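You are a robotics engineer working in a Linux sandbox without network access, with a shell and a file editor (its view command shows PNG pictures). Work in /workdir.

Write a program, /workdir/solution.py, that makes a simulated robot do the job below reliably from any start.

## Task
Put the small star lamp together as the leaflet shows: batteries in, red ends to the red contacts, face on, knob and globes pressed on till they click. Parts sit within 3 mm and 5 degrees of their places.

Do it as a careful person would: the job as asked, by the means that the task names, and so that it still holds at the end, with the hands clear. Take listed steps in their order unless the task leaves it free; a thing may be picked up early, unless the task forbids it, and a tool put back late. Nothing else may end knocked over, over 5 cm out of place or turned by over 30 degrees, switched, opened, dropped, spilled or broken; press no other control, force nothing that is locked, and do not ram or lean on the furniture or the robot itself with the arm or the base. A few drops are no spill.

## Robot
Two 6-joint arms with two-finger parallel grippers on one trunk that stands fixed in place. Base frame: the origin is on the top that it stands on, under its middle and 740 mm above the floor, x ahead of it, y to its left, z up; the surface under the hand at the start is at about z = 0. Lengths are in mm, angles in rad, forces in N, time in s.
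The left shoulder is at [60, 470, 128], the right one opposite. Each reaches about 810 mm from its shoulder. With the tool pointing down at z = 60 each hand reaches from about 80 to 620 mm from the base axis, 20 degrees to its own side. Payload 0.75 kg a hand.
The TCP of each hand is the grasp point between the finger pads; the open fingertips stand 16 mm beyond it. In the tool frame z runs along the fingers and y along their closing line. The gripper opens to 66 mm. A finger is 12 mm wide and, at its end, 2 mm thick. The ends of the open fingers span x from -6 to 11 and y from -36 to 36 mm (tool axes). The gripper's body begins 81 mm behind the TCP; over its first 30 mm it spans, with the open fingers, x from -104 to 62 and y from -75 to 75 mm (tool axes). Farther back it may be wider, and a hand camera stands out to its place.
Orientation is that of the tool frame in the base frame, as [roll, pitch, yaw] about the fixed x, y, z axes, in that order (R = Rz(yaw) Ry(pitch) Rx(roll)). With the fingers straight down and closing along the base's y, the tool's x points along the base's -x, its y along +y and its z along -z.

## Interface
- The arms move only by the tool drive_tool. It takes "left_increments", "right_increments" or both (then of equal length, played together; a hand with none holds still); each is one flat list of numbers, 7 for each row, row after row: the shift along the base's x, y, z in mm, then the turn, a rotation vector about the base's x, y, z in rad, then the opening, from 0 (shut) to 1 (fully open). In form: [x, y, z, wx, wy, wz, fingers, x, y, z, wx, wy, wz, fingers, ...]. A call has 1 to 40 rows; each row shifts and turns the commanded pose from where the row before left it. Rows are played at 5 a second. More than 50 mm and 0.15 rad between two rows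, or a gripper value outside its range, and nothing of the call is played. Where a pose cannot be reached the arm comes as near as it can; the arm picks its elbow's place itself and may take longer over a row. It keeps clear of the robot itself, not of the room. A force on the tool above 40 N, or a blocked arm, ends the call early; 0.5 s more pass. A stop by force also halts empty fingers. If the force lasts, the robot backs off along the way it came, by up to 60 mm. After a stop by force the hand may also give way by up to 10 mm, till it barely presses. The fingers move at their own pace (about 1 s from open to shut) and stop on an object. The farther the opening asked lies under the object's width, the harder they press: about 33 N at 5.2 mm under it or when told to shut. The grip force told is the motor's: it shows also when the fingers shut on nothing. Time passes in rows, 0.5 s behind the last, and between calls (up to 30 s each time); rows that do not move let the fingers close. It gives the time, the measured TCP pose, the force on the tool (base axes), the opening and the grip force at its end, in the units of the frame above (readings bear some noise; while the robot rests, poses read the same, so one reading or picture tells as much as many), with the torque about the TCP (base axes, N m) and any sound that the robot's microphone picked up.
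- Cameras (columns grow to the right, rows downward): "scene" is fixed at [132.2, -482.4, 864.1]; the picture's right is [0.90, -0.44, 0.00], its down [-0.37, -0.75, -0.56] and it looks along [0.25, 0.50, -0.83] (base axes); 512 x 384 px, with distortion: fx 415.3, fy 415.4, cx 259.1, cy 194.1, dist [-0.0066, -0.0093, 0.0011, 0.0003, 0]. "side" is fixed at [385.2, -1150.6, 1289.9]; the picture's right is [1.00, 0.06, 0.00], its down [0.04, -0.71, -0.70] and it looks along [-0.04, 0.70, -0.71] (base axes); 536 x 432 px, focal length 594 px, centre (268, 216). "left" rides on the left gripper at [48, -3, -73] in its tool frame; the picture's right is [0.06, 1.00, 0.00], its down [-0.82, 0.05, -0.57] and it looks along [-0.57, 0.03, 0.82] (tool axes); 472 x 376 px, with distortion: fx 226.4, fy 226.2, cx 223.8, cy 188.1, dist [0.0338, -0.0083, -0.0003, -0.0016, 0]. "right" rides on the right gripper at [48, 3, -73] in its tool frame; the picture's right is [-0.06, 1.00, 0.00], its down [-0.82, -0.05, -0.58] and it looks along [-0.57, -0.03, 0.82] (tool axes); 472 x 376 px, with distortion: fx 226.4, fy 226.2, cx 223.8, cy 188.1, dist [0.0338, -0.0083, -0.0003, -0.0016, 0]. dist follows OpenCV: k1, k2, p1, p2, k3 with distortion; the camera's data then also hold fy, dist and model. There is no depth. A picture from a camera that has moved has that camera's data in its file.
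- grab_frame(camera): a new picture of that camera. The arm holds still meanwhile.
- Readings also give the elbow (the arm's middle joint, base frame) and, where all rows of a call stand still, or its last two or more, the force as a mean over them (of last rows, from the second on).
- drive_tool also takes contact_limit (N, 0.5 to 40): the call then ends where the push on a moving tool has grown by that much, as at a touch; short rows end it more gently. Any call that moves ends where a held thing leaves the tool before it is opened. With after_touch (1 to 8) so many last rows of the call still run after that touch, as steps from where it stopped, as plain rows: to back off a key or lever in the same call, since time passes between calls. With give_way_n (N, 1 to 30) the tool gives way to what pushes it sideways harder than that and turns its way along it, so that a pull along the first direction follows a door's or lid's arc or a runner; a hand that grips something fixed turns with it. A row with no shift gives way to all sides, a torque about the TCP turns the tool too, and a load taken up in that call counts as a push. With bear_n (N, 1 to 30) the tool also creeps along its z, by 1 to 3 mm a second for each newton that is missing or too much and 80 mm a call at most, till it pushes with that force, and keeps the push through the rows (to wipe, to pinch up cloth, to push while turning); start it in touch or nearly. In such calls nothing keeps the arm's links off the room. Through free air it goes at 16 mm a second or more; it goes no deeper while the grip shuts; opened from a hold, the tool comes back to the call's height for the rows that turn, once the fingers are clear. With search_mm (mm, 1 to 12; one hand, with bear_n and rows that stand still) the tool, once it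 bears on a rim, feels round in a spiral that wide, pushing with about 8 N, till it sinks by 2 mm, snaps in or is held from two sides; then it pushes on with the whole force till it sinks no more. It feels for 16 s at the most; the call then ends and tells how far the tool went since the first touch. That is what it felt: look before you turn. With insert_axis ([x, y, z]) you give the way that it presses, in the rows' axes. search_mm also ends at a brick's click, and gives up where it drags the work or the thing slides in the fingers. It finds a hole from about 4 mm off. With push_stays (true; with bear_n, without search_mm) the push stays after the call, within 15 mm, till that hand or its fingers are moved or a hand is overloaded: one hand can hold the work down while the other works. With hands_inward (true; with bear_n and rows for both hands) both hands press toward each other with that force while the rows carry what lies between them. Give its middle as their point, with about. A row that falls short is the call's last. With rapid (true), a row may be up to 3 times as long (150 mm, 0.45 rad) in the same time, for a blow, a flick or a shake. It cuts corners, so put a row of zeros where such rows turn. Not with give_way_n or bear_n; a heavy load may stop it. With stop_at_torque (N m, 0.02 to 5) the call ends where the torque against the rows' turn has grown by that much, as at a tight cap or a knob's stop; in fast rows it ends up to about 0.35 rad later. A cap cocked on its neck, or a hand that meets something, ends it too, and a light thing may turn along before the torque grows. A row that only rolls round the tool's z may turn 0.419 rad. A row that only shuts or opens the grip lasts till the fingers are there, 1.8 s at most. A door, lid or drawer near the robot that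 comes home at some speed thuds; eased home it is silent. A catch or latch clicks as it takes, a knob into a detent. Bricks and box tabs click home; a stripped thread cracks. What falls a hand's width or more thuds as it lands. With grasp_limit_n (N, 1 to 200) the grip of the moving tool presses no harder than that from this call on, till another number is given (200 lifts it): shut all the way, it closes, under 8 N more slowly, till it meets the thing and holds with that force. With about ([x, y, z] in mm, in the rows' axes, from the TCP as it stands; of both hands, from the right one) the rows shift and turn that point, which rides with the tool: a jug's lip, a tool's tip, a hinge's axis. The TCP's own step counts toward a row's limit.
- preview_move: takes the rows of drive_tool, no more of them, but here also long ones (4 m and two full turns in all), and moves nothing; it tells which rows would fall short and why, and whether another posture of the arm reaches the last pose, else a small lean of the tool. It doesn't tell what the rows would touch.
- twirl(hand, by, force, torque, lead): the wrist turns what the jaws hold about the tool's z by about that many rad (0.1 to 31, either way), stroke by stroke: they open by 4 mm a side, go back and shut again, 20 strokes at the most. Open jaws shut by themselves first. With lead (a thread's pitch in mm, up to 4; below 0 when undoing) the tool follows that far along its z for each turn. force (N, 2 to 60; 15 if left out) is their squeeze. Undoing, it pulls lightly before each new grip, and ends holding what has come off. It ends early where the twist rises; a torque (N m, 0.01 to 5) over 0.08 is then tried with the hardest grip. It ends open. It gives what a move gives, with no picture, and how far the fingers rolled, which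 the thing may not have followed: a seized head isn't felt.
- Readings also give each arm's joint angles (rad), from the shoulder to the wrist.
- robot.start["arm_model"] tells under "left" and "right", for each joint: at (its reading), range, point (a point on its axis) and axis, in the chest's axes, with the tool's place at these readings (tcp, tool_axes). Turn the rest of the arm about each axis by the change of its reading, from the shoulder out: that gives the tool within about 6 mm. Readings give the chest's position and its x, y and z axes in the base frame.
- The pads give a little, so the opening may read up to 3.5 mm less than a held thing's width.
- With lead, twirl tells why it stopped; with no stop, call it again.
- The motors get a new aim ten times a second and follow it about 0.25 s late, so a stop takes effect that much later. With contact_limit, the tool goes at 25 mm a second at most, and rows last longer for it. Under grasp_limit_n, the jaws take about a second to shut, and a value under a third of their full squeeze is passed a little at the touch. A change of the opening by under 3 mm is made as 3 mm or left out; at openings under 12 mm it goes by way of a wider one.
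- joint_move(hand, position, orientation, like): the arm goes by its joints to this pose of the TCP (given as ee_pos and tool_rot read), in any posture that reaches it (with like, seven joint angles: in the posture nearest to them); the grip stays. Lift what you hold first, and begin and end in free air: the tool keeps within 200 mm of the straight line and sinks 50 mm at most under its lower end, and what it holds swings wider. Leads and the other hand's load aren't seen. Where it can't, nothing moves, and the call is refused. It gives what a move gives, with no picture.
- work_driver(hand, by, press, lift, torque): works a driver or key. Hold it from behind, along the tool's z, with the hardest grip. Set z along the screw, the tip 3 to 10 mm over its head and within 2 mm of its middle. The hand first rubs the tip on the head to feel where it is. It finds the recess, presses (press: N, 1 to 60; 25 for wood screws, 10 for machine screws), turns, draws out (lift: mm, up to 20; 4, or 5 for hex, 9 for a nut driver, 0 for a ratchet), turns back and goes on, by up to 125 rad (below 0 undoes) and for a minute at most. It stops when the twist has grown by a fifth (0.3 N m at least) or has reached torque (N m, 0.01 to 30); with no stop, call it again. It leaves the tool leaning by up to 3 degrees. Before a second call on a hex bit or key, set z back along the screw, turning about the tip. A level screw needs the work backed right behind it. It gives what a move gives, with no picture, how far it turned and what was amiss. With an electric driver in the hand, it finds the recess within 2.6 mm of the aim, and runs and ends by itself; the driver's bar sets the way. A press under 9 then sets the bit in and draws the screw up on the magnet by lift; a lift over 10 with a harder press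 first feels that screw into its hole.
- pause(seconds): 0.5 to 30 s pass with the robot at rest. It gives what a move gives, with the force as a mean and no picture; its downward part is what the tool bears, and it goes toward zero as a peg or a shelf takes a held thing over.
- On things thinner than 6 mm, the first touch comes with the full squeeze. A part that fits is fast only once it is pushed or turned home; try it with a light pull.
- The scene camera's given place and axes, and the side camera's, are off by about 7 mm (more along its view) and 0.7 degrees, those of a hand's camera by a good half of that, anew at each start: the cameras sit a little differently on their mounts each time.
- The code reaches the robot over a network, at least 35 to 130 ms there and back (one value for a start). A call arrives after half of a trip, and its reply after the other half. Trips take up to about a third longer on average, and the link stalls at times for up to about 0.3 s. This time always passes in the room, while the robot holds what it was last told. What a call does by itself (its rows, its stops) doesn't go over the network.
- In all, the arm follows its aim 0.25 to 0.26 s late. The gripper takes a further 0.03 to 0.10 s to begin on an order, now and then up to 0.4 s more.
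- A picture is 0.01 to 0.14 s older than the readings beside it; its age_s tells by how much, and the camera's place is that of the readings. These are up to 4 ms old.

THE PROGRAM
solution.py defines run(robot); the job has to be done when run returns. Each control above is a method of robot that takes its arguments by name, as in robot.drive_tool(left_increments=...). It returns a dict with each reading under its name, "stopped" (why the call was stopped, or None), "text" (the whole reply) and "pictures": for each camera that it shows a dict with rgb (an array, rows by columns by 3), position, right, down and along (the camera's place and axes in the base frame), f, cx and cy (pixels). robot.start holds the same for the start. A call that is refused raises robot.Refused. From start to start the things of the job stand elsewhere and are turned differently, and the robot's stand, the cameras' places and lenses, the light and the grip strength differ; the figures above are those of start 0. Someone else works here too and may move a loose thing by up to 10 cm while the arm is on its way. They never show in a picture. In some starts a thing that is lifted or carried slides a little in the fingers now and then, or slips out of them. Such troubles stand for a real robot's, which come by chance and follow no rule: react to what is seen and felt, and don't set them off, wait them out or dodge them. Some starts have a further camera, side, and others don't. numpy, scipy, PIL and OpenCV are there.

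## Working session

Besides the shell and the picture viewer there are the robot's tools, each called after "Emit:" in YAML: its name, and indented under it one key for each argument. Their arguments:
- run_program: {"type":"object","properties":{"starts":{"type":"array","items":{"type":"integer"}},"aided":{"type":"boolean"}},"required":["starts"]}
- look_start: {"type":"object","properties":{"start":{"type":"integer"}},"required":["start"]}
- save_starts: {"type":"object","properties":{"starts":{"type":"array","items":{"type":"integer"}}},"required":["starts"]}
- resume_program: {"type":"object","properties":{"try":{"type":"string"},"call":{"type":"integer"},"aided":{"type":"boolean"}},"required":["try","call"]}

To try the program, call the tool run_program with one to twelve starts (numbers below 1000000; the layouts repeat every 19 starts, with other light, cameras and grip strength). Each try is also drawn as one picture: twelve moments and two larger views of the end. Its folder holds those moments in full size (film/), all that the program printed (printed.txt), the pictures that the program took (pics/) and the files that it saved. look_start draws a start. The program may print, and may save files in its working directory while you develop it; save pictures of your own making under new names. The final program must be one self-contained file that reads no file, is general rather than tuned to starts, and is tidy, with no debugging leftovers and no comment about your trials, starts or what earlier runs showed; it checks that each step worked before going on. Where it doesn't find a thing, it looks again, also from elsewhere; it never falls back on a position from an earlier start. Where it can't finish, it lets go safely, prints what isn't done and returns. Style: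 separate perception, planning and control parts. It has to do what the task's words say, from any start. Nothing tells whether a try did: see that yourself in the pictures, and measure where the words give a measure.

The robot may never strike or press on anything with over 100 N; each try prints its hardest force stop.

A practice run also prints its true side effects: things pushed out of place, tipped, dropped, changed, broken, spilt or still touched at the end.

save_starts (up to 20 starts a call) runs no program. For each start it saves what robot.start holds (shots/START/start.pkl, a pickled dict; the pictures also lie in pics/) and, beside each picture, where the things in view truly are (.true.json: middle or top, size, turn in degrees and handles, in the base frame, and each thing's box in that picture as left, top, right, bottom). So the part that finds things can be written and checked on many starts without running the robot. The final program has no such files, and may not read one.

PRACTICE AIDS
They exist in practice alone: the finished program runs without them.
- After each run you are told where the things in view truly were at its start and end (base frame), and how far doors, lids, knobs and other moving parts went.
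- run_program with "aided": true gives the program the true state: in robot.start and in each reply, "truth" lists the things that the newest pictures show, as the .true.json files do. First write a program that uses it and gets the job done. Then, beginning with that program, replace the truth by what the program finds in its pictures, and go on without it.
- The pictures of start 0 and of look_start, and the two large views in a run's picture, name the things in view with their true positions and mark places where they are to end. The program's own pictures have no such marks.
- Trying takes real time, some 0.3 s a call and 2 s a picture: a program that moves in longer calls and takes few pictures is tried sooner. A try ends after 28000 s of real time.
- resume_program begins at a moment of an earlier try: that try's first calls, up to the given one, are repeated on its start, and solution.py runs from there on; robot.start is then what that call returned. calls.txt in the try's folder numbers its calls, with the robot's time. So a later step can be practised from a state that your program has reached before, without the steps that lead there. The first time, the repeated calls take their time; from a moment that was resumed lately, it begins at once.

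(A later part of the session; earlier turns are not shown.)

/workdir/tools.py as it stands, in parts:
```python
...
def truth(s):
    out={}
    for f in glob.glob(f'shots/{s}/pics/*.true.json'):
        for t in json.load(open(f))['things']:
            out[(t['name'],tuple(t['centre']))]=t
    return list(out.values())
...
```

```bash
cd /workdir && cat src/d_calibration.py src/f_arm.py
```

```text
# ======================================================================
# Perception: where a hand and its camera truly are
# ======================================================================

class Calibration:
    """Learns, from views of the case and of the fingers, how an arm's readings are off.

    The terms: six joint zeros, the camera's seat (six), the give of shoulder and elbow under
    the arm's weight, and the shift (three) and tilt (two) of the arm's foot.
    """

    SPREAD = np.r_[[0.025, 0.012, 0.012, 0.05, 0.035, 0.04], [4.5] * 3, [0.007] * 3,
                   [0.008, 0.004], [3.0] * 3, [0.005] * 2]

    def __init__(self, kinematics, seat):
        self.kin, self.given_seat = kinematics, seat
        self.terms = np.zeros(len(self.SPREAD))
        self.sightings = []         # joint readings, the case's pose in the camera's frame, weight
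        self.fingers = None         # the tool's pose in the camera's frame, weight

    def seat(self, terms=None):
        """The camera's pose in the tool frame."""
        return self.given_seat.nudged((self.terms if terms is None else terms)[6:12])

    def _errors(self, q, terms):
        return terms[:6] + np.r_[0, terms[12:14], 0, 0, 0] * self.kin.levers(q)

    def _foot(self, terms):
        tilt = turn([*terms[17:19], 0])
        return Pose(self.kin.shoulder - tilt @ self.kin.shoulder + terms[14:17], tilt)

    def tool(self, q, terms=None):
        """The tool's true pose at these joint readings."""
        terms = self.terms if terms is None else terms
        return self._foot(terms) @ self.kin.forward(q + self._errors(q, terms))

    def readings(self, p, axes):
        """The joint readings at which the tool truly has these poses."""
        back = self._foot(self.terms).inv()
        true = self.kin.inverse(back(p), back.R @ axes)
        return true - self._errors(true - self.terms[:6], self.terms)

    @staticmethod
    def _whitener(fit, floor):
        scatter = np.linalg.inv(fit.weight + 1e-6 * np.eye(6)) * 0.4 ** 2 + np.diag(np.square(floor))
        return np.linalg.cholesky(np.linalg.inv(scatter)).T

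    def add_case(self, q, picture, fit):
        self.sightings.append((q, picture.pose.inv() @ fit.pose, self._whitener(fit, [0.15] * 3 + [0.001] * 3)))

    def add_fingers(self, picture, fit):
        self.fingers = picture.pose.inv() @ fit.pose, self._whitener(fit, [0.05] * 3 + [0.0005] * 3)

    def misses(self, terms, case):
        """A row of weighted misfits for each sighting, the fingers' last."""
        seat, origin, inverse = self.seat(terms), level_pose(0, 0, 0), case.inv()
        rows = [white @ origin.step_to(inverse @ self.tool(q, terms) @ seat @ seen)
                for q, seen, white in self.sightings]
        if self.fingers:
            rows.append(self.fingers[1] @ origin.step_to(seat @ self.fingers[0]))
        return np.reshape(rows, (-1, 6))


def solve_calibrations(calibrations, case):
    """Fits the arms' terms together with the case's level pose, and returns that pose."""
    def costs(x):
        misses = [c.misses(terms, level_pose(*x[:3])).ravel()
                  for c, terms in zip(calibrations, x[3:].reshape(len(calibrations), -1))]
        return np.r_[3 * np.arcsinh(np.concatenate(misses) / 3), (x - middle) / spread]

    spread = np.r_[60, 60, 0.2, np.tile(Calibration.SPREAD, len(calibrations))]
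    start = np.r_[case.p[:2], case.yaw, np.ravel([c.terms for c in calibrations])]
    middle = np.r_[start[:3], np.zeros(len(start) - 3)]
    x = least_squares(costs, start, x_scale=spread, max_nfev=20, ftol=1e-4).x
    for calibration, terms in zip(calibrations, x[3:].reshape(len(calibrations), -1)):
        calibration.terms = terms
    return level_pose(*x[:3])


# ======================================================================
# Control: one arm
# ======================================================================

class Setback(Exception):
    """A step didn't work out; the message says which."""


class Arm:
    """Moves one hand to true poses, making up for the joints' sag and friction."""

    SAG = np.array([0, 0.65, 0.55, 0.38, 0.62, 0]) * DEG            # per unit of lever
    DRAG = np.array([0.19, 0.25, 0.40, 0.14, 0.10, 0.33]) * DEG     # a sliding joint's lag
    DRAG_BY_LOAD = np.array([0, 0.26, 0, 0, 0, 0]) * DEG
    STIFFNESS = np.array([43, 265, 227, 10.4, 37, 10.4]) * 1000     # N mm per rad

    def __init__(self, robot, side):
        self.robot, self.side, self.reply = robot, side, robot.start
        self.kin = Kinematics(robot.start["arm_model"][side], np.array(robot.start["chest position"]))
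        data = robot.start["pictures"][side]
        u, _, v = np.linalg.svd(np.column_stack([data["right"], data["down"], data["along"]]))
        self.calibration = Calibration(self.kin, self.reading.inv() @ Pose(np.array(data["position"]), u @ v))
        self.mask_margin = 26
        self.grip = min(1.0, self.width / FULL_OPENING)
        self.way = np.sign(self.kin.levers(self.q).round(1))        # how each joint moved last
        self.aim = self.kin.forward(self.q + self._lead(self.q, 0 * self.way))
        lean = np.cross(self.aim.R[:, 2], -Z)
        if np.linalg.norm(lean) < 3 * DEG:
            self.aim = self.aim.nudged(np.r_[0, 0, 0, lean])

    @property
    def reading(self):
        return Pose(np.array(self.reply[self.side + "_ee_pos"], float),
                    Rotation.from_euler("xyz", self.reply[self.side + "_tool_rot"]).as_matrix())

    @property
    def q(self):
        """The joint readings, blended from the pose reading and the joints' own."""
        reading = self.reading
        by_pose = self.kin.inverse(reading.p, reading.R)
        own = np.delete(self.reply[self.side + "_joint angles"], 2)
        own = np.where(np.abs(own - by_pose) < np.abs(own + by_pose), own, -own)
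        scaled = self.kin.jacobian(by_pose) / np.repeat([0.13, 0.1 * DEG], 3)[:, None]
        trust = np.eye(6) / (0.04 * DEG) ** 2
        return by_pose + np.linalg.solve(scaled.T @ scaled + trust, trust @ wrap(own - by_pose))

    @property
    def pose(self):
        return self.calibration.tool(self.q)

    @property
    def width(self):
        return self.reply[self.side + "_gripper_width"]

    @property
    def force(self):
        return np.array(self.reply.get(self.side + "_mean force", self.reply[self.side + "_force"]))

    def joints_for(self, pose):
        return self.calibration.readings(pose.p, pose.R)

    def look(self):
        data = self.robot.grab_frame(camera=self.side)["pictures"][self.side]
        tool = self.pose
        picture = Picture(data, tool @ self.calibration.seat())
        picture.block_fingers(tool, self.width, self.mask_margin)
        return picture

    def _lead(self, q, way):
        """How far a joint's aim has to be from where it is to come to rest."""
        levers = self.kin.levers(q)
        return way * (self.DRAG + self.DRAG_BY_LOAD * np.abs(levers)) - self.SAG * levers

    def _play(self, aims, hold, **options):
        """Sends the aim through these poses, then holds it for some rows."""
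        rows = []
        for aim in aims:
            step = self.aim.step_to(aim)
            parts = int(max(np.linalg.norm(step[:3]) / 48, np.linalg.norm(step[3:]) / 0.145)) + 1
            rows += [[*step / parts, self.grip]] * parts
            self.aim = aim
        rows += [[0, 0, 0, 0, 0, 0, self.grip]] * hold
        for first in range(0, len(rows), 40):
            self.reply = self.robot.drive_tool(
                **{self.side + "_increments": np.ravel(rows[first:first + 40]).tolist()}, **options)
            if self.reply["stopped"] or "out of reach" in self.reply["text"]:
                self.aim = self.reading
                raise Setback(f"the {self.side} arm was stopped: {self.reply['stopped'] or 'out of reach'}")

    def follow(self, path, hold=2, afresh=False):
        """Takes the joints along a path of readings; unless afresh, the present lag is carried on."""
        last = self.q
        bias = 0 if afresh else wrap(self.kin.inverse(self.aim.p, self.aim.R) - last) - self._lead(last, self.way)
        aims = []
        for q in path:
            self.way = np.where(np.abs(q - last) > 0.04 * DEG, np.sign(q - last), self.way)
            last = np.where(np.abs(q - last) > 0.04 * DEG, q, last)
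            aims.append(self.kin.forward(last + self._lead(last, self.way) + bias))
        self._play(aims, hold)

    def joint_path(self, start, end, stride=36.0):
        a, b = self.kin.forward(start), self.kin.forward(end)
        turned = max(np.abs(end - start).max(), np.linalg.norm(a.step_to(b)[3:]))
        count = int(max(np.linalg.norm(b.p - a.p) / stride, turned / (stride * 0.0033))) + 1
        return start + np.linspace(0, 1, count + 1)[1:, None] * (end - start)

    def straight_path(self, start, end, stride=20.0):
        step = start.step_to(end)
        count = int(max(np.linalg.norm(step[:3]) / stride, np.linalg.norm(step[3:]) / (stride * 0.005))) + 1
        return np.array([self.joints_for(start.nudged(step * k / count)) for k in range(1, count + 1)])

    def swing(self, pose, hold=2):
        self.follow(self.joint_path(self.q, self.joints_for(pose)), hold, afresh=True)

    def slide(self, pose, stride=20.0, hold=2):
        self.follow(self.straight_path(self.pose, pose, stride), hold)

    def settle(self, pose, across=0.6, along=1.5, tries=5):
        """Corrects the position until it is this near across and along the vertical."""
        for _ in range(tries):
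            miss = self.pose.step_to(pose)
            if np.hypot(*miss[:2]) < across and abs(miss[2]) < along and np.linalg.norm(miss[3:]) < 0.7 * DEG:
                return
            self.follow([self.joints_for(pose)], 3)

    def set_fingers(self, opening, **options):
        self.grip = float(np.clip(opening / FULL_OPENING, 0, 1))
        self._play([], 3, **options)
```

```bash
cd /workdir && cat stage.py tools.py dev.py d6.py; cat layouts.txt | head -60
```

```text
# dev: early stages shared by physics tests
import os; os.environ['OMP_NUM_THREADS']='1'; os.environ['OPENBLAS_NUM_THREADS']='1'
import sys,pickle; sys.path.insert(0,'/workdir')
from lamp import *
from dev import Rec
np.set_printoptions(precision=1,suppress=True,linewidth=200)
BODY=np.array([[x,y,z] for x in(-104,62) for y in(-75,75) for z in(-81,-111)],float)
def viewing(arm,point,axes,distance):
    seat=arm.calibration.seat(); return Pose(point-axes@(seat.p+distance*unit([-.25,0,.97])),axes)
def calibration_views(arm,case,count=9):
    poses=[viewing(arm,case.p+25*Z,tool_axes(y*DEG,p*DEG,r*DEG),d) for y in range(-180,180,30) for p in(-35,-15,5,25) for r in(-25,0,25) for d in(200,270)]
    out=unit(case.p*[1,1,0])
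    ok=lambda P: arm.kin.slack(arm.joints_for(P))>.03 and P.p[2]>135 and P(BODY)[:,2].min()>135 and ((P(BODY)-case.p)@X).max()<190 and np.hypot(*P(BODY)[:,:2].T).min()>120
    poses=[P for P in poses if ok(P)]; q=np.array([arm.joints_for(P) for P in poses])*[2,2,1,2,2,.6]
    pick=[int(np.argmin([np.linalg.norm(P.p-arm.pose.p)+100*np.linalg.norm(P.step_to(arm.pose)[3:]) for P in poses]))]
    while len(pick)<count: pick.append(int(np.linalg.norm(q[:,None]-q[pick],axis=2).min(1).argmax()))
    return [poses[k] for k in sorted(pick,key=lambda k:q[k,5])]
def park(arm):
    s=1 if arm.side=='left' else -1
    if arm.pose.p[2]<140: arm.slide(arm.pose.shifted((150-arm.pose.p[2])*Z),35,0)
    arm.swing(Pose(np.array([330,s*430,230.]),DOWN),0)
def calibrate(robot):
    arms={s:Arm(robot,s) for s in('right','left')}; case=None; done=[]
    park(arms['left'])
    for side,arm in arms.items():
        c=arm.calibration; pics=[]; done.append(c); sh=[]
        if case is None:
            for p,yaw in(((300,-60,230),0),((270,10,230),45),((300,-120,230),-30)):
                arm.swing(Pose(np.array(p,float),tool_axes(yaw*DEG,5*DEG))); pic=arm.look(); pics.append(pic); f=find_case(pic)
                if f: break
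            c.add_case(arm.q,pic,f); case=solve_calibrations(done,f.pose)
        for P in calibration_views(arm,case):
            arm.swing(P,3); pic=arm.look(); pics.append(pic); w=1 if len(c.sightings)<2 else .4
            f=max((align([pic],case_shape,case,w*np.array([15,15,12,.06,.06,.06]),(24,14,8,4)[w<1:],k) for k in range(3)),key=lambda f:f.share); sh.append(int(100*f.share))
            if f.share>.55: c.add_case(arm.q,pic,f); case=solve_calibrations(done[-1:] if len(done)==1 else done,case)
        mp=Picture(dict(pic.data,rgb=np.median([p.rgb for p in pics],0)),c.seat()); f=align([mp],finger_shape,level_pose(0,0,0),[2,2,2,.01,.01,.02],(8,4)); c.add_fingers(mp,f)
        case=solve_calibrations(done,case); arm.mask_margin=4
        print(side,sh,int(100*f.share),f.pose.p,'miss',np.sqrt((c.misses(c.terms,case)**2).mean(1)).max().round(1),case.p,round(case.yaw/DEG,1))
        park(arm)
    return arms,case
def truths(robot):
    out={}
    for r in robot.log:
        for t in r[2].get('truth',[]): out[(t['name'],tuple(np.round(np.array(t['centre'])/8)))]=t
    return list(out.values())
def now(robot,name):
    for r in robot.log[::-1]:
        if 'truth' in r[2]: return [(t['centre'],t['yaw'],t['tilt']) for t in r[2]['truth'] if t['name']==name]
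def checkpoint(robot,name,**state):
    arms=state['arms']
    for a in arms.values(): a.robot=None
    pickle.dump(state,open(name+'.pkl','wb'))
    for a in arms.values(): a.robot=robot
    print('checkpoint',name,len(robot.log)-1)
def restore(robot,path):
    st=pickle.load(open(path,'rb'))
    for a in st['arms'].values(): a.robot=robot
    return st
def extra(arm):
    known=('time_s','left_','right_','chest','left joints','right joints','truth')
    return [l[:200] for l in arm.reply['text'].split('\n') if l and not l.startswith(known)]
def grip_pose(point,axes,depth):
    "tool pose with this point between the pads, depth behind the fingertips"
    return Pose(point-axes@np.array([3.5,0,16.4-depth]),axes)
def best_yaw(arm,point,yaws,pitch=0):
    return max(yaws,key=lambda y: min(arm.kin.slack(arm.joints_for(Pose(point+dz*Z,tool_axes(y,pitch)))) for dz in(0,80))-.02*abs(arm.joints_for(Pose(point,tool_axes(y,pitch)))[5]))
def over(arm,P,h=125):
    if arm.pose.p[2]<h-8: arm.slide(arm.pose.shifted((h-arm.pose.p[2])*Z),30,0)
    arm.swing(P.shifted((h-P.p[2])*Z),2)
def say(tag,arm,P=None):
    print(len(arm.robot.log)-1,tag,'' if P is None else P.step_to(arm.pose)[:3],'F',arm.force,'w',arm.width,arm.reply[arm.side+'_gripper_force'],extra(arm))
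import pickle, json, glob, numpy as np, cv2
from PIL import Image
def load(s): return pickle.load(open(f'shots/{s}/start.pkl','rb'))
def truth(s):
    out={}
    for f in glob.glob(f'shots/{s}/pics/*.true.json'):
        for t in json.load(open(f))['things']:
            out[(t['name'],tuple(t['centre']))]=t
    return list(out.values())
def grid(ims,cols,scale=1):
    h=max(i.shape[0] for i in ims); w=max(i.shape[1] for i in ims)
    rows=(len(ims)+cols-1)//cols
    G=np.zeros((rows*h,cols*w,3),np.uint8)
    for k,i in enumerate(ims):
        r,c=divmod(k,cols); G[r*h:r*h+i.shape[0],c*w:c*w+i.shape[1]]=i
    if scale!=1: G=cv2.resize(G,None,fx=scale,fy=scale,interpolation=cv2.INTER_CUBIC if scale>1 else cv2.INTER_AREA)
    return G
def save(n,im): Image.fromarray(im).save(n)
def im(f): return np.array(Image.open(f).convert('RGB'))
def sheet(run,ids,cols=3,scale=1,out='v/a.png',rot=False,crop=None):
    ims=[]
    for i in ids:
        f=[x for x in glob.glob(f'runs/{run}*/pics/{i:03d}_*.png')][0]
        a=im(f)
        if crop: a=a[crop[1]:crop[3],crop[0]:crop[2]]
        if rot: a=a[::-1,::-1]
        a=cv2.resize(np.ascontiguousarray(a),None,fx=scale,fy=scale,interpolation=cv2.INTER_CUBIC)
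        cv2.putText(a,str(i),(3,14),0,0.5,(0,255,0),1)
        ims.append(a)
    save(out,grid(ims,cols))
def log(run): return pickle.load(open((glob.glob(f'runs/{run}/log.pkl') or glob.glob(f'runs/{run}*/log.pkl'))[0],'rb'))
def lpic(L,i):
    p=L[i][2]['pictures']; return p[L[i][1].get('camera',list(p)[0])]
def lsheet(L,ids,cols=3,scale=1,out='v/a.png',crop=None,gamma=1):
    ims=[]
    for i in ids:
        a=lpic(L,i)['rgb']
        if crop: a=a[crop[1]:crop[3],crop[0]:crop[2]]
        a=(255*(a/255.)**gamma).astype(np.uint8)
        a=cv2.resize(np.ascontiguousarray(a),None,fx=scale,fy=scale,interpolation=cv2.INTER_CUBIC)
        cv2.putText(a,str(i),(3,14),0,0.5,(0,255,0),1)
        ims.append(a)
    save(out,grid(ims,cols))
import numpy as np, os, sys, pickle, time
from scipy.spatial.transform import Rotation as Rot
np.set_printoptions(precision=2,suppress=True,linewidth=200)
DOWN=np.array([[-1,0,0],[0,1,0],[0,0,-1.]])
def Rz(a): return Rot.from_rotvec([0,0,np.radians(a)]).as_matrix()
def Ry(a): return Rot.from_rotvec([0,np.radians(a),0]).as_matrix()
def Rx(a): return Rot.from_rotvec([np.radians(a),0,0]).as_matrix()
class Rec:
    """records every call"""
    def __init__(s,robot):
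        s._r=robot; s.start=robot.start; s.Refused=robot.Refused; s.log=[('start',{},robot.start)]
    def __getattr__(s,n):
        f=getattr(s._r,n)
        def g(**kw):
            r=f(**kw); s.log.append((n,kw,r)); return r
        return g
    def dump(s): pickle.dump(s.log,open('log.pkl','wb'))
class Arm:
    def __init__(s,robot,side):
        s.r=robot; s.side=side; s.last=robot.start
        s.p,s.R=s.meas(); s.g=1.0
    def meas(s):
        return np.array(s.last[s.side+'_ee_pos']),Rot.from_euler('xyz',s.last[s.side+'_tool_rot']).as_matrix()
    def rows(s,rows,**kw):
        s.last=s.r.drive_tool(**{s.side+'_increments':[float(x) for r in rows for x in r]},**kw)
        for r in rows:
            s.p=s.p+np.array(r[:3]); s.R=Rot.from_rotvec(r[3:6]).as_matrix()@s.R
        known=('time_s','left_','right_','chest','left joints','right joints')
        extra=[l for l in s.last['text'].split('\n') if not l.startswith(known)]
        mp,mR=s.meas()
        if extra or s.last["stopped"] or getattr(s,"verbose",0): print(len(s.r.log)-1,s.side,'cmd',s.p,'err',mp-s.p,np.degrees(Rot.from_matrix(mR@s.R.T).as_rotvec()),s.last['stopped'],s.last.get(s.side+'_mean force',s.last[s.side+'_force']),s.last[s.side+'_gripper_width'],s.last['time_s'],extra)
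        if np.linalg.norm(mp-s.p)>25: s.p,s.R=mp,mR
    def go(s,p,R,g=None,step=30,hold=2,**kw):
        if g is not None: s.g=g
        d=np.array(p,float)-s.p; w=Rot.from_matrix(R@s.R.T).as_rotvec()
        n=int(max(1,np.ceil(np.linalg.norm(d)/step),np.ceil(np.linalg.norm(w)/0.12)))
        s.rows([list(d/n)+list(w/n)+[s.g]]*n+[[0]*6+[s.g]]*hold,**kw)
    def pic(s):
        return s.r.grab_frame(camera=s.side)
from stage import *
from tools import *
import time
S6=[0,1,2,5,6,8,11,13,15,16,17,18]
def load6(s):
    V,TH=pickle.load(open('d6_%d.pkl'%s,'rb')); out=[]
    for v in V:
        p=Picture(v['data'],Pose(v['p'],v['R'])); sg=1 if v['side']=='right' else -1
        U,_,W=np.linalg.svd(np.array([[-.06*sg,-.82,-.572],[1,-.05*sg,-.03*sg],[0,-.572,.82]])); seat=Pose(np.array([48,3.*sg,-73]),U@W)
        p.block_fingers(p.pose@seat.inv(),66,20); p.side=v['side']; out.append(p)
    return out,TH
0 ['scene', 'right', 'left', 'side'] [287.0, 18.4, 211.1] [294.1, -197.0, 282.5] [-0.0, -0.1, 128.0] [ 132.2 -482.4  864.1] (384, 512, 3) (376, 472, 3) 226.4
     battery [199.0, -268.0, 7.0] [50.0, 14.0, 14.0] -57.0 0
     battery [467.0, -183.0, 7.0] [50.0, 14.0, 14.0] -55.0 0
     battery card [426.0, -255.0, 6.0] [70.0, 84.0, 12.0] -90.0 0
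     cinnamon tin [308.0, -385.0, 43.0] [48.0, 48.0, 85.0] -124.0 0
     cloves tin [228.0, -385.0, 43.0] [48.0, 48.0, 85.0] -56.0 0
     dimmer knob [515.0, -256.0, 7.0] [18.0, 18.0, 14.0] -99.0 0
     lamp globe [282.0, -191.0, 13.0] [28.0, 27.0, 34.0] 32.0 77
     lamp globe [340.0, -265.0, 13.0] [28.0, 27.0, 34.0] 9.0 77
     lamp globe [119.0, -220.0, 13.0] [28.0, 27.0, 34.0] -68.0 77
     lamp globe [566.0, -246.0, 13.0] [28.0, 27.0, 34.0] 72.0 77
     lamp globe [255.0, -293.0, 13.0] [28.0, 27.0, 34.0] 26.0 77
     lamp globe [364.0, -188.0, 13.0] [28.0, 27.0, 34.0] -162.0 77
     leaflet [631.0, 20.0, 133.0] [420.0, 193.0, 265.0] -90.0 0
     poppy seeds tin [388.0, -385.0, 43.0] [48.0, 48.0, 85.0] -107.0 0
     star face plate [348.0, 253.0, 10.0] [251.0, 239.0, 20.0] -54.0 0
     star lamp case [315.0, -30.0, 29.0] [243.0, 232.0, 58.0] -90.0 0
1 ['scene', 'right', 'left', 'side'] [339.2, 94.8, 211.8] [295.0, -195.3, 297.5] [-0.0, 0.2, 128.0] [  7.4 740.  884.6] (384, 512, 3) (376, 472, 3) 226.4
     battery [576.0, -203.0, 7.0] [50.0, 14.0, 14.0] -178.0 0
     battery [359.0, -174.0, 7.0] [50.0, 14.0, 14.0] -121.0 0
     cinnamon tin [308.0, -285.0, 43.0] [48.0, 48.0, 85.0] -124.0 0
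     cloves tin [228.0, -285.0, 43.0] [48.0, 48.0, 85.0] -56.0 0
     dimmer knob [326.0, -97.0, 7.0] [18.0, 18.0, 14.0] 127.0 0
     lamp globe [202.0, -109.0, 13.0] [28.0, 27.0, 34.0] 17.0 77
     lamp globe [301.0, -175.0, 13.0] [28.0, 27.0, 34.0] -85.0 77
     lamp globe [142.0, -120.0, 13.0] [28.0, 27.0, 34.0] -149.0 77
     lamp globe [132.0, -274.0, 13.0] [28.0, 27.0, 34.0] -8.0 77
     lamp globe [104.0, -216.0, 13.0] [28.0, 27.0, 34.0] 167.0 77
     lamp globe [566.0, -152.0, 13.0] [28.0, 27.0, 34.0] -173.0 77
     leaflet [628.0, 129.0, 133.0] [420.0, 193.0, 265.0] -90.0 0
     mace tin [308.0, -365.0, 43.0] [48.0, 48.0, 85.0] -90.0 0
     poppy seeds tin [388.0, -285.0, 43.0] [48.0, 48.0, 85.0] -107.0 0
     star face plate [318.0, 358.0, 10.0] [251.0, 239.0, 20.0] 164.0 0
     star lamp case [315.0, 70.0, 29.0] [243.0, 232.0, 58.0] -90.0 0
2 ['scene', 'right', 'left', 'side'] [396.1, 468.7, 293.5] [348.0, -353.7, 300.4] [0.1, -0.0, 127.9] [ 68.9 591.3 997.4] (384, 512, 3) (376, 472, 3) 226.4
     battery [555.0, -253.0, 7.0] [50.0, 14.0, 14.0] -38.0 0
     battery [306.0, -208.0, 7.0] [50.0, 14.0, 14.0] -144.0 0
     cinnamon tin [308.0, -385.0, 43.0] [48.0, 48.0, 85.0] -124.0 0
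     dimmer knob [491.0, -188.0, 7.0] [18.0, 18.0, 14.0] -62.0 0
     lamp globe [272.0, -309.0, 13.0] [28.0, 27.0, 34.0] -47.0 77
     lamp globe [148.0, -227.0, 13.0] [28.0, 27.0, 34.0] -96.0 77
     lamp globe [89.0, -174.0, 13.0] [28.0, 27.0, 34.0] -97.0 77
     lamp globe [202.0, -277.0, 13.0] [28.0, 27.0, 34.0] -101.0 77
     lamp globe [528.0, -363.0, 13.0] [28.0, 27.0, 34.0] 135.0 77
     lamp globe [326.0, -279.0, 17.0] [28.0, 27.0, 34.0] 116.0 0
     mace tin [308.0, -465.0, 43.0] [48.0, 48.0, 85.0] -90.0 0
     pepper mill barrel [358.0, 540.0, 46.0] [56.0, 56.0, 91.0] 90.0 0
     poppy seeds tin [388.0, -385.0, 43.0] [48.0, 48.0, 85.0] -107.0 0
     salt mill head [323.0, 455.0, 20.0] [56.0, 56.0, 39.0] 90.0 0
     star face plate [348.0, 253.0, 10.0] [251.0, 239.0, 20.0] -54.0 0
     thyme tin [388.0, -465.0, 43.0] [48.0, 48.0, 85.0] -73.0 0
3 ['scene', 'right', 'left', 'side'] [283.6, 53.9, 266.8] [281.9, -213.7, 306.7] [0.1, -0.2, 127.7] [-291.9 -537.8  636.2] (384, 512, 3) (376, 472, 3) 226.4
     battery [521.0, -112.0, 7.0] [50.0, 14.0, 14.0] -48.0 0
     battery [241.0, -149.0, 7.0] [50.0, 14.0, 14.0] -33.0 0
     cinnamon tin [308.0, -285.0, 43.0] [48.0, 48.0, 85.0] -124.0 0
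     cloves tin [228.0, -285.0, 43.0] [48.0, 48.0, 85.0] -56.0 0
     dimmer knob [335.0, -152.0, 7.0] [18.0, 18.0, 14.0] -5.0 0
     lamp globe [95.0, -84.0, 13.0] [28.0, 27.0, 34.0] 153.0 77
     lamp globe [116.0, -155.0, 13.0] [28.0, 27.0, 34.0] -123.0 77
     lamp globe [315.0, -105.0, 13.0] [28.0, 27.0, 34.0] 74.0 77
```

```bash
cd /workdir && cat build.py src/a_base.py; ls runs; cat an25.py an27.py
```

```text
import glob,sys
src=''.join(open(f).read() for f in sorted(glob.glob('/workdir/src/[a-z]_*.py')))
open('/workdir/lamp.py','w').write(src)
if len(sys.argv)>1 and sys.argv[1]=='final': open('/workdir/solution.py','w').write(src)
"""Puts the small star lamp together: batteries, face, knob and globes.

Units are mm and rad, in the robot's base frame, unless a name says otherwise.
"""
import itertools
from dataclasses import dataclass, field

import cv2
import numpy as np
from scipy import ndimage
from scipy.optimize import least_squares
from scipy.spatial.transform import Rotation

cv2.setNumThreads(1)

# ======================================================================
# Geometry helpers
# ======================================================================

DEG = np.pi / 180
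X, Y, Z = np.eye(3)
DOWN = np.diag([-1.0, 1.0, -1.0])       # fingers down, closing along y


def unit(v):
    v = np.asarray(v, float)
    return v / np.maximum(np.linalg.norm(v, axis=-1, keepdims=True), 1e-12)


def wrap(angle, period=2 * np.pi):
    return (angle + period / 2) % period - period / 2


def ramp(value, low, high):
    """0 at low, 1 at high, and flat beyond them."""
    return np.clip((value - low) / (high - low), 0, 1)


def turn(rotvec):
    return Rotation.from_rotvec(np.array(rotvec, float)).as_matrix()


def rotvec(matrix):
    return Rotation.from_matrix(matrix).as_rotvec()


def righting(direction, target):
    """The smallest rotation that takes a direction to a target."""
    axis = np.cross(direction, target)
    return turn(unit(axis) * np.arctan2(np.linalg.norm(axis), np.dot(direction, target)))


def spin(axis, angle):
    """Rotation matrices about base axis 0, 1 or 2, for any array of angles."""
    angle = np.asarray(angle, float)
    i, j = (axis + 1) % 3, (axis + 2) % 3
    out = np.zeros(angle.shape + (3, 3))
    out[..., axis, axis] = 1
    out[..., i, i] = out[..., j, j] = np.cos(angle)
    out[..., j, i] = np.sin(angle)
    out[..., i, j] = -np.sin(angle)
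    return out


def heading(angle):
    angle = np.asarray(angle, float)
    return np.stack([np.cos(angle), np.sin(angle), np.zeros_like(angle)], -1)


def bearing(v):
    return np.arctan2(v[..., 1], v[..., 0])


def tool_axes(yaw, pitch=0.0, roll=0.0):
    """Fingers down, the camera looking toward yaw; pitch > 0 tips the fingers that way."""
    return spin(2, yaw) @ spin(0, roll) @ spin(1, -np.asarray(pitch)) @ DOWN


@dataclass
class Pose:
    p: np.ndarray
    R: np.ndarray

    def __call__(self, points):
        return np.asarray(points, float) @ self.R.T + self.p

    def __matmul__(self, other):
        return Pose(self(other.p), self.R @ other.R)

    def inv(self):
        return Pose(-self.R.T @ self.p, self.R.T)

    def shifted(self, by):
        return Pose(self.p + by, self.R)

    def backed(self, distance):
        """Drawn back along its own z, as a hand is along its fingers."""
        return self.shifted(-distance * self.R[:, 2])

    def nudged(self, step):
        """Shifted by step[:3] and turned in place by the rotation vector step[3:]."""
        return Pose(self.p + step[:3], turn(step[3:]) @ self.R)

    def step_to(self, other):
        return np.r_[other.p - self.p, rotvec(other.R @ self.R.T)]

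    @property
    def yaw(self):
        return float(bearing(self.R[:, 0]))


def level_pose(x, y, yaw, z=0.0):
    return Pose(np.array([x, y, z], float), spin(2, yaw))


class Kinematics:
    """Closed-form model of one arm: waist, shoulder, elbow and a ball wrist."""

    def __init__(self, model, chest):
        point = np.array(model["point"], float)
        upper, fore = point[3] - point[1], point[5] - point[3]
        self.shoulder = point[1] + chest
        self.upper, self.fore = np.linalg.norm(upper), np.linalg.norm(fore)
        self.hand = np.linalg.norm(model["tcp"] - point[5])
        self.crook = model["at"][3] - np.arccos(unit(upper) @ unit(fore))
        self.range = np.delete(np.array(model["range"], float), 2, axis=0)

    def links(self, q):
        """Elbow, wrist, TCP and tool axes for joint angles of shape (..., 6)."""
        q = np.asarray(q, float)
        waist = spin(2, q[..., 0])
        elbow = self.shoulder + self.upper * (waist @ spin(1, q[..., 1] + self.crook))[..., 2]
        forearm = waist @ spin(1, q[..., 1] + q[..., 2])
        wrist = elbow + self.fore * forearm[..., 2]
        axes = forearm @ spin(2, q[..., 3]) @ spin(1, q[..., 4]) @ spin(2, q[..., 5])
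        return elbow, wrist, wrist + self.hand * axes[..., 2], axes

    def forward(self, q):
        return Pose(*self.links(q)[2:])

    def inverse(self, p, axes):
        """Joint angles for tool poses; out of reach, the elbow comes out straight."""
        w = p - self.hand * axes[..., 2] - self.shoulder
        out = np.hypot(w[..., 0], w[..., 1])
        bend = np.arccos(np.clip((out ** 2 + w[..., 2] ** 2 - self.upper ** 2 - self.fore ** 2)
                                 / (2 * self.upper * self.fore), -1, 1))
        waist = bearing(w)
        lift = np.arctan2(out, w[..., 2]) - self.crook - np.arctan2(
            self.fore * np.sin(bend), self.upper + self.fore * np.cos(bend))
        m = np.swapaxes(spin(2, waist) @ spin(1, lift + bend + self.crook), -1, -2) @ axes
        return np.stack([waist, lift, bend + self.crook, np.arctan2(m[..., 1, 2], m[..., 0, 2]),
                         np.arccos(np.clip(m[..., 2, 2], -1, 1)),
                         np.arctan2(m[..., 2, 1], -m[..., 2, 0])], -1)

    def jacobian(self, q):
        here = self.forward(q)
        return np.stack([here.step_to(self.forward(q + 1e-5 * e)) / 1e-5 for e in np.eye(6)], 1)

    def levers(self, q):
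        """How hard the arm's weight pulls on each joint, in arbitrary units near 1."""
        q = np.asarray(q, float)
        elbow, wrist, tcp, axes = self.links(q)
        out = heading(q[..., 0])
        hand = (tcp - wrist) / 2
        reach = lambda a, b: np.sum((a - b) * out, -1)
        forearm = spin(2, q[..., 0]) @ spin(1, q[..., 1] + q[..., 2])
        pitch_axis = (forearm @ spin(2, q[..., 3]))[..., 1]
        about = lambda axis: np.sum(np.cross(hand, -Z) * axis, -1) / 100
        at_elbow = (1.25 * reach(wrist, elbow) + 0.9 * reach(hand, 0)) / 400
        at_shoulder = at_elbow + 2.0 * reach(elbow, self.shoulder) / 400
        zero = np.zeros_like(at_elbow)
        return np.stack([zero, at_shoulder, at_elbow, about(forearm[..., 2]), about(pitch_axis), zero], -1)

    def strain(self, q):
        """A cost that rises near joint ends, a straight elbow and a straight wrist; infinite past them."""
        low = np.maximum(self.range[:, 0] + 0.12, [-9, -9, self.crook + 0.3, -1.6, 0.25, -9])
        high = np.minimum(self.range[:, 1] - 0.12, [9, 9, 9, 1.6, 9, 9])
        slack = np.minimum(q - low, high - q)
        return np.where(slack.min(-1) < 0, np.inf, 8 * np.sum(ramp(slack, 0.25, 0) ** 2, -1))
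002_start6
003_start0
004_start0
005_start0
005_start2
005_start4
006_start0
006_start1
006_start11
006_start13
006_start15
006_start16
006_start17
006_start18
006_start2
006_start5
006_start6
006_start8
007_start0
007_start4
008_start0
009_start0
010_start0
011_start0
012_start0
013_start5
from an24 import *
CELL=8; LOW=np.array([-120,-640,4.]); N=(104,160,36)
vox=LOW+CELL*np.stack(np.meshgrid(*[np.arange(n) for n in N],indexing='ij'),-1).astype(np.float32)
def carve(P):
    votes=np.zeros(N,np.float32); seen=np.zeros(N,np.float32)
    for p in P:
        t=p.tint; table=((t[...,1]-t[...,0]<.11)&(np.abs(t[...,0]-.03)<.13)&(t[...,1]>-.22)).astype(np.float32)
        table=cv2.erode(table,np.ones((3,3)))
        px=p.project(vox); ok=p.open_at(px)
        d=vox-p.pose.p; hit=p.pose.p[:2]+d[...,:2]*(p.pose.p[2]/np.maximum(-d[...,2:],1)); ok&=(d[...,2]<-20)&(-d[...,2]>.7*np.hypot(d[...,0],d[...,1]))
        seen+=ok; votes+=ok*(sample(table,px)>.5)
    return votes,seen
ims=[]
for s in (0,18,8,13,5,16):
    P,TH=load6(s); t0=time.time()
    for side in('left','right'):
        Q=[p for p in P if p.side==side]
        for p in Q: p.soft=cv2.GaussianBlur(p.rgb,(0,0),1)
        m=table_model(Q)
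        for p in Q: p.tint=tint(p,m)
    votes,seen=carve(P); occ=(votes<1)|(votes<.15*seen)
    col=np.cumprod(occ,2).sum(2)*CELL
    print(s,len(P),time.time()-t0)
    for H in (col,np.where(occ[:,:,12],np.where(seen[:,:,12]>0,250,120),0)):
        a=cv2.applyColorMap(np.clip(H*.88,0,255).astype(np.uint8),cv2.COLORMAP_TURBO)[::-1,::-1,::-1]; a=cv2.resize(np.ascontiguousarray(a),None,fx=3,fy=3,interpolation=0)
        for t in TH:
            i,j=(np.array(N[:2])-.5-(np.array(t['centre'][:2])-LOW[:2])/CELL)*3; cv2.circle(a,(int(j),int(i)),9 if 'tin' in t['name'] else 2,(255,255,255),1)
        ims.append(a)
save('v/a.png',grid(ims,4,.85))
from d6 import *
import lamp; lamp.LEAST=.06
def prep(s,n=10):
    P,TH=load6(s); P=[p for p in P if p.side=='right'][:n]; pal=Palette()
    for p in P: pal.learn(p)
    for p in P: pal.paint(p)
    return P,TH
KN={'battery':'battery','dimmer knob':'knob','lamp globe':'globe'}
if __name__=='__main__':
  for s in S6:
    P,TH=prep(s); yc=[t for t in TH if 'case' in t['name']][0]['centre'][1]; t0=time.time()
    F=find_parts(P,(-30,yc-420),(660,yc-100)); T=[t for t in TH if t['name'] in KN]; used=set(); good=[]; bad=[]
    for f in F:
        c=f.pose([0,0,-3.2]) if f.kind=='globe' else f.pose.p
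        k=min(range(len(T)),key=lambda k:np.linalg.norm(T[k]['centre']-c)+1e3*(KN[T[k]['name']]!=f.kind)); t=T[k]; d=np.linalg.norm(t['centre']-c)
        if d<6 and KN[t['name']]==f.kind:
            used.add(k); a=0
            if f.kind=='battery': a=wrap(f.pose.yaw-t['yaw']*DEG)/DEG
            if f.kind=='globe': a=wrap(bearing(-f.pose.R[:,2])-t['yaw']*DEG-np.pi/2)/DEG if t['tilt']>40 and f.pose.R[2,2]<.7 else 0 if t['tilt']<40 and f.pose.R[2,2]>.7 else 999
            good.append('%s%.2f'%(f.kind[0],f.score)+('(d%.0f a%.0f)'%(d,a) if d>2.5 or abs(a)>8 else ''))
        else: bad.append('%s%.2f@%d,%d,%d'%(f.kind[0],f.score,*c))
    print(s,'%.1fs'%(time.time()-t0),*good,'| FALSE',*bad,'| MISSED',[(t['name'],t['centre']) for k,t in enumerate(T) if k not in used])
```

```bash
cd /workdir && grep -v "^     " layouts.txt | cut -c1-150; grep -h "^     " layouts.txt | sed 's/\[.*//' | sort | uniq -c | sort -rn
```

```text
0 ['scene', 'right', 'left', 'side'] [287.0, 18.4, 211.1] [294.1, -197.0, 282.5] [-0.0, -0.1, 128.0] [ 132.2 -482.4  864.1] (384, 512, 3) (376, 472, 3
1 ['scene', 'right', 'left', 'side'] [339.2, 94.8, 211.8] [295.0, -195.3, 297.5] [-0.0, 0.2, 128.0] [  7.4 740.  884.6] (384, 512, 3) (376, 472, 3) 22
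2 ['scene', 'right', 'left', 'side'] [396.1, 468.7, 293.5] [348.0, -353.7, 300.4] [0.1, -0.0, 127.9] [ 68.9 591.3 997.4] (384, 512, 3) (376, 472, 3) 2
3 ['scene', 'right', 'left', 'side'] [283.6, 53.9, 266.8] [281.9, -213.7, 306.7] [0.1, -0.2, 127.7] [-291.9 -537.8  636.2] (384, 512, 3) (376, 472, 3)
4 ['scene', 'right', 'left', 'side'] [349.9, 36.9, 210.3] [330.5, -337.9, 242.8] [0.0, 0.0, 128.0] [ 690.8 -585.4  667. ] (384, 512, 3) (376, 472, 3) 
5 ['scene', 'right', 'left', 'side'] [347.5, 61.0, 211.3] [371.5, -189.6, 212.7] [-0.1, 0.1, 128.0] [ 660.5 -553.   715.5] (384, 512, 3) (376, 472, 3)
6 ['scene', 'right', 'left', 'side'] [396.6, 469.8, 291.2] [384.8, -442.1, 297.7] [-0.2, -0.1, 128.0] [ -24.1 -489.3  965.6] (384, 512, 3) (376, 472, 
7 ['scene', 'right', 'left', 'side'] [287.3, -9.0, 211.1] [354.9, -332.0, 283.8] [0.0, -0.1, 127.9] [  4.3 644.7 952.1] (384, 512, 3) (376, 472, 3) 22
8 ['scene', 'right', 'left', 'side'] [396.2, 470.1, 278.9] [375.2, -399.0, 285.5] [0.0, -0.2, 127.8] [-114.3  953.3 1024.6] (384, 512, 3) (376, 472, 3
9 ['scene', 'right', 'left', 'side'] [334.2, 115.0, 263.4] [363.8, -203.3, 213.2] [-0.1, -0.1, 128.0] [-347.4 -528.8  716.7] (384, 512, 3) (376, 472, 
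10 ['scene', 'right', 'left', 'side'] [349.1, 43.6, 210.8] [348.8, -295.5, 267.8] [-0.1, -0.0, 128.2] [-389.3 -651.  1159.3] (384, 512, 3) (376, 472, 
11 ['scene', 'right', 'left', 'side'] [287.1, 5.8, 210.7] [427.4, -418.4, 254.2] [0.1, -0.0, 128.0] [ -16.3 -475.1  876.5] (384, 512, 3) (376, 472, 3)
12 ['scene', 'right', 'left', 'side'] [287.9, -2.0, 214.1] [277.2, -357.3, 319.8] [0.1, 0.0, 128.0] [ 628.9 -705.7  637.3] (384, 512, 3) (376, 472, 3)
13 ['scene', 'right', 'left', 'side'] [286.9, 0.0, 210.9] [282.6, -309.0, 333.0] [-0.0, -0.1, 128.0] [-360.1 -523.3  754.1] (384, 512, 3) (376, 472, 3
14 ['scene', 'right', 'left', 'side'] [287.1, 8.8, 210.9] [344.3, -393.2, 311.5] [0.2, 0.0, 128.0] [-451.   892.1  861. ] (384, 512, 3) (376, 472, 3) 
15 ['scene', 'right', 'left', 'side'] [287.2, -9.3, 209.9] [321.9, -267.1, 269.7] [0.1, -0.0, 127.9] [-297.7 -461.   810.3] (384, 512, 3) (376, 472, 3
16 ['scene', 'right', 'left', 'side'] [329.5, 126.5, 212.4] [336.1, -101.9, 212.0] [-0.2, -0.1, 127.9] [-354.4 -367.   758.1] (384, 512, 3) (376, 472,
17 ['scene', 'right', 'left', 'side'] [335.1, 110.0, 212.0] [316.8, -154.7, 213.2] [-0.2, -0.0, 127.9] [ 629.6 -541.3  762. ] (384, 512, 3) (376, 472,
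18 ['scene', 'right', 'left', 'side'] [286.7, 8.1, 210.8] [357.7, -416.8, 289.9] [-0.1, -0.0, 127.8] [ -4.8 632.9 816.8] (384, 512, 3) (376, 472, 3) 2
    114      lamp globe 
     38      battery 
     19      star face plate 
     19      poppy seeds tin 
     19      dimmer knob 
     19      cinnamon tin 
     16      mace tin 
     16      cloves tin 
     15      star lamp case 
     12      thyme tin 
      6      battery card 
      3      salt mill head 
      3      pepper mill barrel 
      3      leaflet 
      2      paprika tin 
```

View /workdir/start0/pics/000_scene.png

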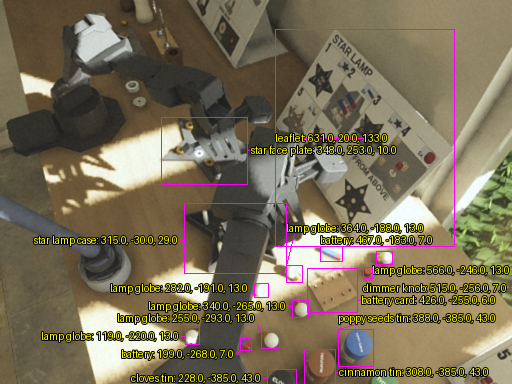

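```bash
cd /workdir && ls runs/012_start0 runs/011_start0 | head -40; python3 - <<'E'
from tools import *
for s in range(19):
    T=truth(s); 
    f=lambda n:[t for t in T if n in t['name']]
    c=f('case'); p=f('plate')[0]
    print(s,'case',c[0]['centre'][:2] if c else None,'plate',p['centre'][:2],p['yaw'],'B',[(*map(int,t['centre']),) for t in T if t['name']=='battery'],'K',[(*map(int,t['centre'][:2]),) for t in f('knob')],'G',[(*map(int,t['centre'][:2]),)+(('U',) if t['tilt']<30 else ()) for t in f('globe')])
E
```

```text
runs/011_start0:
calls.txt
film
film.png
knob.pkl
log.pkl
pics
printed.txt
solution.py

runs/012_start0:
calls.txt
film
film.png
globe.pkl
log.pkl
pics
printed.txt
solution.py
0 case [315.0, -30.0] plate [348.0, 253.0] -54.0 B [(199, -268, 7), (467, -183, 7)] K [(515, -256)] G [(282, -191), (340, -265), (119, -220), (566, -246), (255, -293), (364, -188)]
1 case [315.0, 70.0] plate [318.0, 358.0] 164.0 B [(576, -203, 7), (359, -174, 7)] K [(326, -97)] G [(202, -109), (301, -175), (142, -120), (132, -274), (104, -216), (566, -152)]
2 case None plate [348.0, 253.0] -54.0 B [(555, -253, 7), (306, -208, 7)] K [(491, -188)] G [(272, -309), (148, -227), (89, -174), (202, -277), (528, -363), (326, -279, 'U')]
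3 case [315.0, 70.0] plate [377.0, 347.0] 92.0 B [(521, -112, 7), (241, -149, 7)] K [(335, -152)] G [(95, -84), (116, -155), (315, -105), (116, -241), (312, -217), (519, -186)]
4 case [315.0, -30.0] plate [303.0, 268.0] -177.0 B [(254, -263, 7), (274, -213, 7)] K [(548, -249)] G [(130, -188), (196, -259), (319, -311), (469, -185), (100, -263), (344, -227)]
5 case [315.0, 70.0] plate [287.0, 348.0] -94.0 B [(109, -89, 7), (503, -143, 7)] K [(476, -265)] G [(221, -147), (141, -146), (5, -108), (278, -195), (332, -96), (538, -224)]
6 case None plate [314.0, 252.0] 2.0 B [(455, -279, 7), (517, -336, 7)] K [(195, -179)] G [(140, -185), (262, -294), (256, -199), (111, -252), (341, -242), (541, -273)]
7 case [315.0, -30.0] plate [262.0, 252.0] -60.0 B [(221, -297, 7), (493, -217, 7)] K [(509, -294)] G [(241, -227), (339, -319), (87, -170), (6, -269), (120, -233), (323, -185)]
8 case None plate [202.0, 265.0] -9.0 B [(522, -311, 7), (365, -253, 11)] K [(386, -198)] G [(113, -193), (288, -224), (38, -274), (212, -256), (161, -261), (460, -360)]
9 case None plate [280.0, 347.0] -180.0 B [(254, -86, 7), (455, -73, 7)] K [(494, -80)] G [(133, -95), (102, -231), (212, -192), (75, -99), (459, -274), (342, -182)]
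10 case [315.0, -30.0] plate [291.0, 266.0] -1.0 B [(218, -302, 7), (465, -175, 7)] K [(554, -219)] G [(96, -180), (62, -236), (249, -208), (343, -222), (176, -184), (494, -335)]
11 case [315.0, -30.0] plate [341.0, 259.0] 84.0 B [(99, -253, 7), (332, -320, 7)] K [(144, -192)] G [(257, -307), (287, -195), (413, -182), (537, -284), (468, -183), (318, -260)]
12 case [315.0, -30.0] plate [234.0, 239.0] -71.0 B [(562, -269, 7), (113, -230, 7)] K [(346, -216)] G [(85, -337), (184, -271), (317, -320), (247, -277), (200, -192), (461, -336)]
13 case [315.0, -30.0] plate [211.0, 254.0] 176.0 B [(603, -249, 7), (528, -248, 7)] K [(141, -220)] G [(190, -199), (42, -209), (322, -215), (248, -221), (299, -298), (127, -264)]
14 case [315.0, -30.0] plate [348.0, 252.0] -54.0 B [(218, -296, 7), (344, -195, 7)] K [(489, -330)] G [(58, -246), (276, -314), (223, -214), (134, -316), (129, -214), (294, -197)]
15 case [315.0, 20.0] plate [268.0, 314.0] 0.0 B [(212, -148, 7), (564, -258, 7)] K [(138, -131)] G [(309, -239), (104, -204), (293, -169, 'U'), (249, -245), (517, -170), (31, -207)]
16 case [315.0, 120.0] plate [348.0, 403.0] -54.0 B [(130, -62, 7), (281, -153, 7)] K [(404, -34)] G [(333, -128), (41, -149), (549, -100), (253, -68), (126, -126), (336, -48)]
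17 case [315.0, 70.0] plate [319.0, 353.0] -60.0 B [(514, -144, 7), (571, -136, 7)] K [(513, -265)] G [(328, -208), (279, -134), (74, -100), (80, -194), (158, -217), (341, -104)]
18 case [315.0, -30.0] plate [324.0, 253.0] -56.0 B [(503, -264, 7), (536, -254, 7)] K [(176, -194)] G [(117, -168), (114, -296), (433, -191), (305, -206), (238, -231), (314, -305, 'U')]
```

```bash
cd /workdir && for r in 008 009 010 011 012; do ls runs/${r}_start0/*.py 2>/dev/null; done; cat runs/012_start0/printed.txt | cut -c1-220 | head -50; cat runs/012_start0/calls.txt | tail -5
```

```text
runs/008_start0/solution.py
runs/009_start0/solution.py
runs/010_start0/solution.py
runs/011_start0/solution.py
runs/012_start0/solution.py
slack 0.6282500873275807
globe [0.1 0.8 0.8] 0.49
9 at [-0.3 -0.   0.1] F [ 3.8  3.6 -1.9] w 43.8 0.1 []
11 shut [-0.5 -0.9  0.8] F [ 2.6  2.5 -1. ] w 26.6 12.9 []
held [ 3.6  0.9 11.3] [ 3.6  0.2 10.3] [-1.4 -4.4  0. ] 0.79 26.6
tilt 6.544490239338247 -1.015519380473167
19 set [ 0.6 -0.1  1.2] F [0.3 0.6 1.8] w 26.6 12.6 []
21 open [-0.5 -0.4  0.5] F [-0.4  0.6  1.2] w 43.6 0.0 []
[([194.0, -143.0, 17.0], 165.0, 0), ([340.0, -265.0, 13.0], 9.0, 77), ([119.0, -220.0, 13.0], -68.0, 77), ([566.0, -246.0, 13.0], 72.0, 77), ([255.0, -293.0, 13.0], 26.0, 77), ([364.0, -188.0, 13.0], -162.0, 77)]
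upright [-0.3  0.2  0. ] 0.39
36 at [-0.3 -1.  -0.4] F [-1.3 -4.3 -0.1] w 43.6 0.0 []
38 shut [ 0.1 -0.3 -0.5] F [-0.8 -2.9  0. ] w 25.8 32.7 []
held [3.2 0.2 9.9] [3.5 0.  9.6] [-2.6  1.3 -0. ] 0.78 25.8
lamp [ 0.4 -1.6 -0.5] 0.68 355
48 hover [ 0.5  0.1 11.3] F [-0.   0.8  1.6] w 25.8 33.1 []
50 down9 [ 0.3 -0.1  9.9] F [0.1 1.  2. ] w 25.8 33.1 []
51 down7 [-1.1 -0.3  6.1] F [0.2 0.8 1.7] w 25.8 32.4 []
52 down5 [-0.1  0.7  5.3] F [-3.5 -5.5  0.2] w 25.8 33.2 []
53 down3 [-0.5  0.7  4.7] F [2.6 6.3 0.5] w 25.8 32.6 []
54 F5 [-0.9  0.3  3.4] F [1.  4.  0.1] w 25.8 32.6 []
55 F10 [-1.1 -0.3  1.9] F [2.1 4.3 1.3] w 25.8 32.7 []
56 F15 [-1.4 -0.6  1.3] F [1.5 3.6 6.3] w 25.8 33.3 []
57 F20 [-1.2 -0.7  1.2] F [ 1.9  4.6 12.2] w 25.8 33.2 []
58 F25 [-1.2 -0.8  1.1] F [ 2.2  4.8 15.3] w 25.8 33.0 []
59 F30 [-1.  -0.6  0.3] F [ 2.9  6.5 20. ] w 25.8 32.9 ['heard: snap']
61 eased [-0.6 -2.5  0.2] F [ 1.9  5.5 -3. ] w 25.8 32.5 []
[([242.0, -81.0, 68.0], 165.0, 0), ([340.0, -265.0, 13.0], 9.0, 77), ([119.0, -220.0, 13.0], -68.0, 77)] [([314.0, -34.0, 29.0], -88.0, 0)]
slack 0.5236104981774417
globe [0.4 1.1 1. ] 0.62
78 at [-0.1  0.4  0.7] F [ 3.6  4.7 -1.9] w 43.8 0.0 []
80 shut [0.3 0.7 0.9] F [ 3.6  4.5 -0.8] w 26.6 12.4 []
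held [ 3.6  0.5 11.4] [ 4.2 -0.1 10.9] [-0.4 -3.3 -0. ] 0.7 26.6
tilt 5.523652440864485 -1.0120253581970373
89 set [0.2 0.5 0.7] F [-1.9 -3.   2.2] w 26.6 13.2 []
91 open [ 0.3  0.6 -0. ] F [-2.4 -3.1  1.4] w 43.6 0.0 []
[([242.0, -81.0, 68.0], 165.0, 0), ([340.0, -265.0, 13.0], 9.0, 77), ([119.0, -220.0, 13.0], -68.0, 77), ([566.0, -246.0, 13.0], 72.0, 77), ([255.0, -293.0, 13.0], 26.0, 77), ([194.0, -142.0, 17.0], 164.0, 0)]
upright [0.4 0.5 0. ] 0.41
102 at [ 0.  -0.4  0.1] F [ 0.1  0.9 -2.9] w 43.6 0.1 []
104 shut [ 0.1 -0.6  0.6] F [-0.1 -0.  -0.9] w 25.8 33.2 []
held [ 3.   0.4 11. ] [ 2.9  0.1 10.6] [-2.7  0.9  0. ] 0.78 25.8
lamp [-0.7 -2.4 -0.2] 0.62 371
115 hover [ 0.5 -0.3 11.3] F [ 0.9  2.2 -2.2] w 25.8 33.2 []
117 down9 [ 1.4  1.  11.6] F [ 1.4  4.2 -1.2] w 25.8 33.1 []
118 down7 [1.5 1.  7.3] F [0.7 1.2 1.8] w 25.8 32.7 []
119 down5 [-0.8 -0.1  3.8] F [-0.3  0.   1.6] w 25.8 33.3 []
120 down3 [-0.3  0.4  3.7] F [-2.3 -3.3  0. ] w 25.8 32.8 []
121 F5 [-0.8  0.4  1.3] F [-1.1 -1.7  2.4] w 25.8 32.9 []
122 F10 [-0.7  0.6  1.2] F [-2.1 -3.6  7.7] w 25.8 33.5 []
123 F15 [-0.7  0.5  1.1] F [-1.2 -2.9 12.2] w 25.8 33.6 []
124 F20 [-0.6  0.5  0.1] F [-0.2 -0.1 17.4] w 25.8 33.1 ['heard: snap']
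400 588.5 s drive_tool
401 588.6 s grab_frame
402 590.0 s drive_tool
403 591.1 s drive_tool
404 594.3 s drive_tool
```

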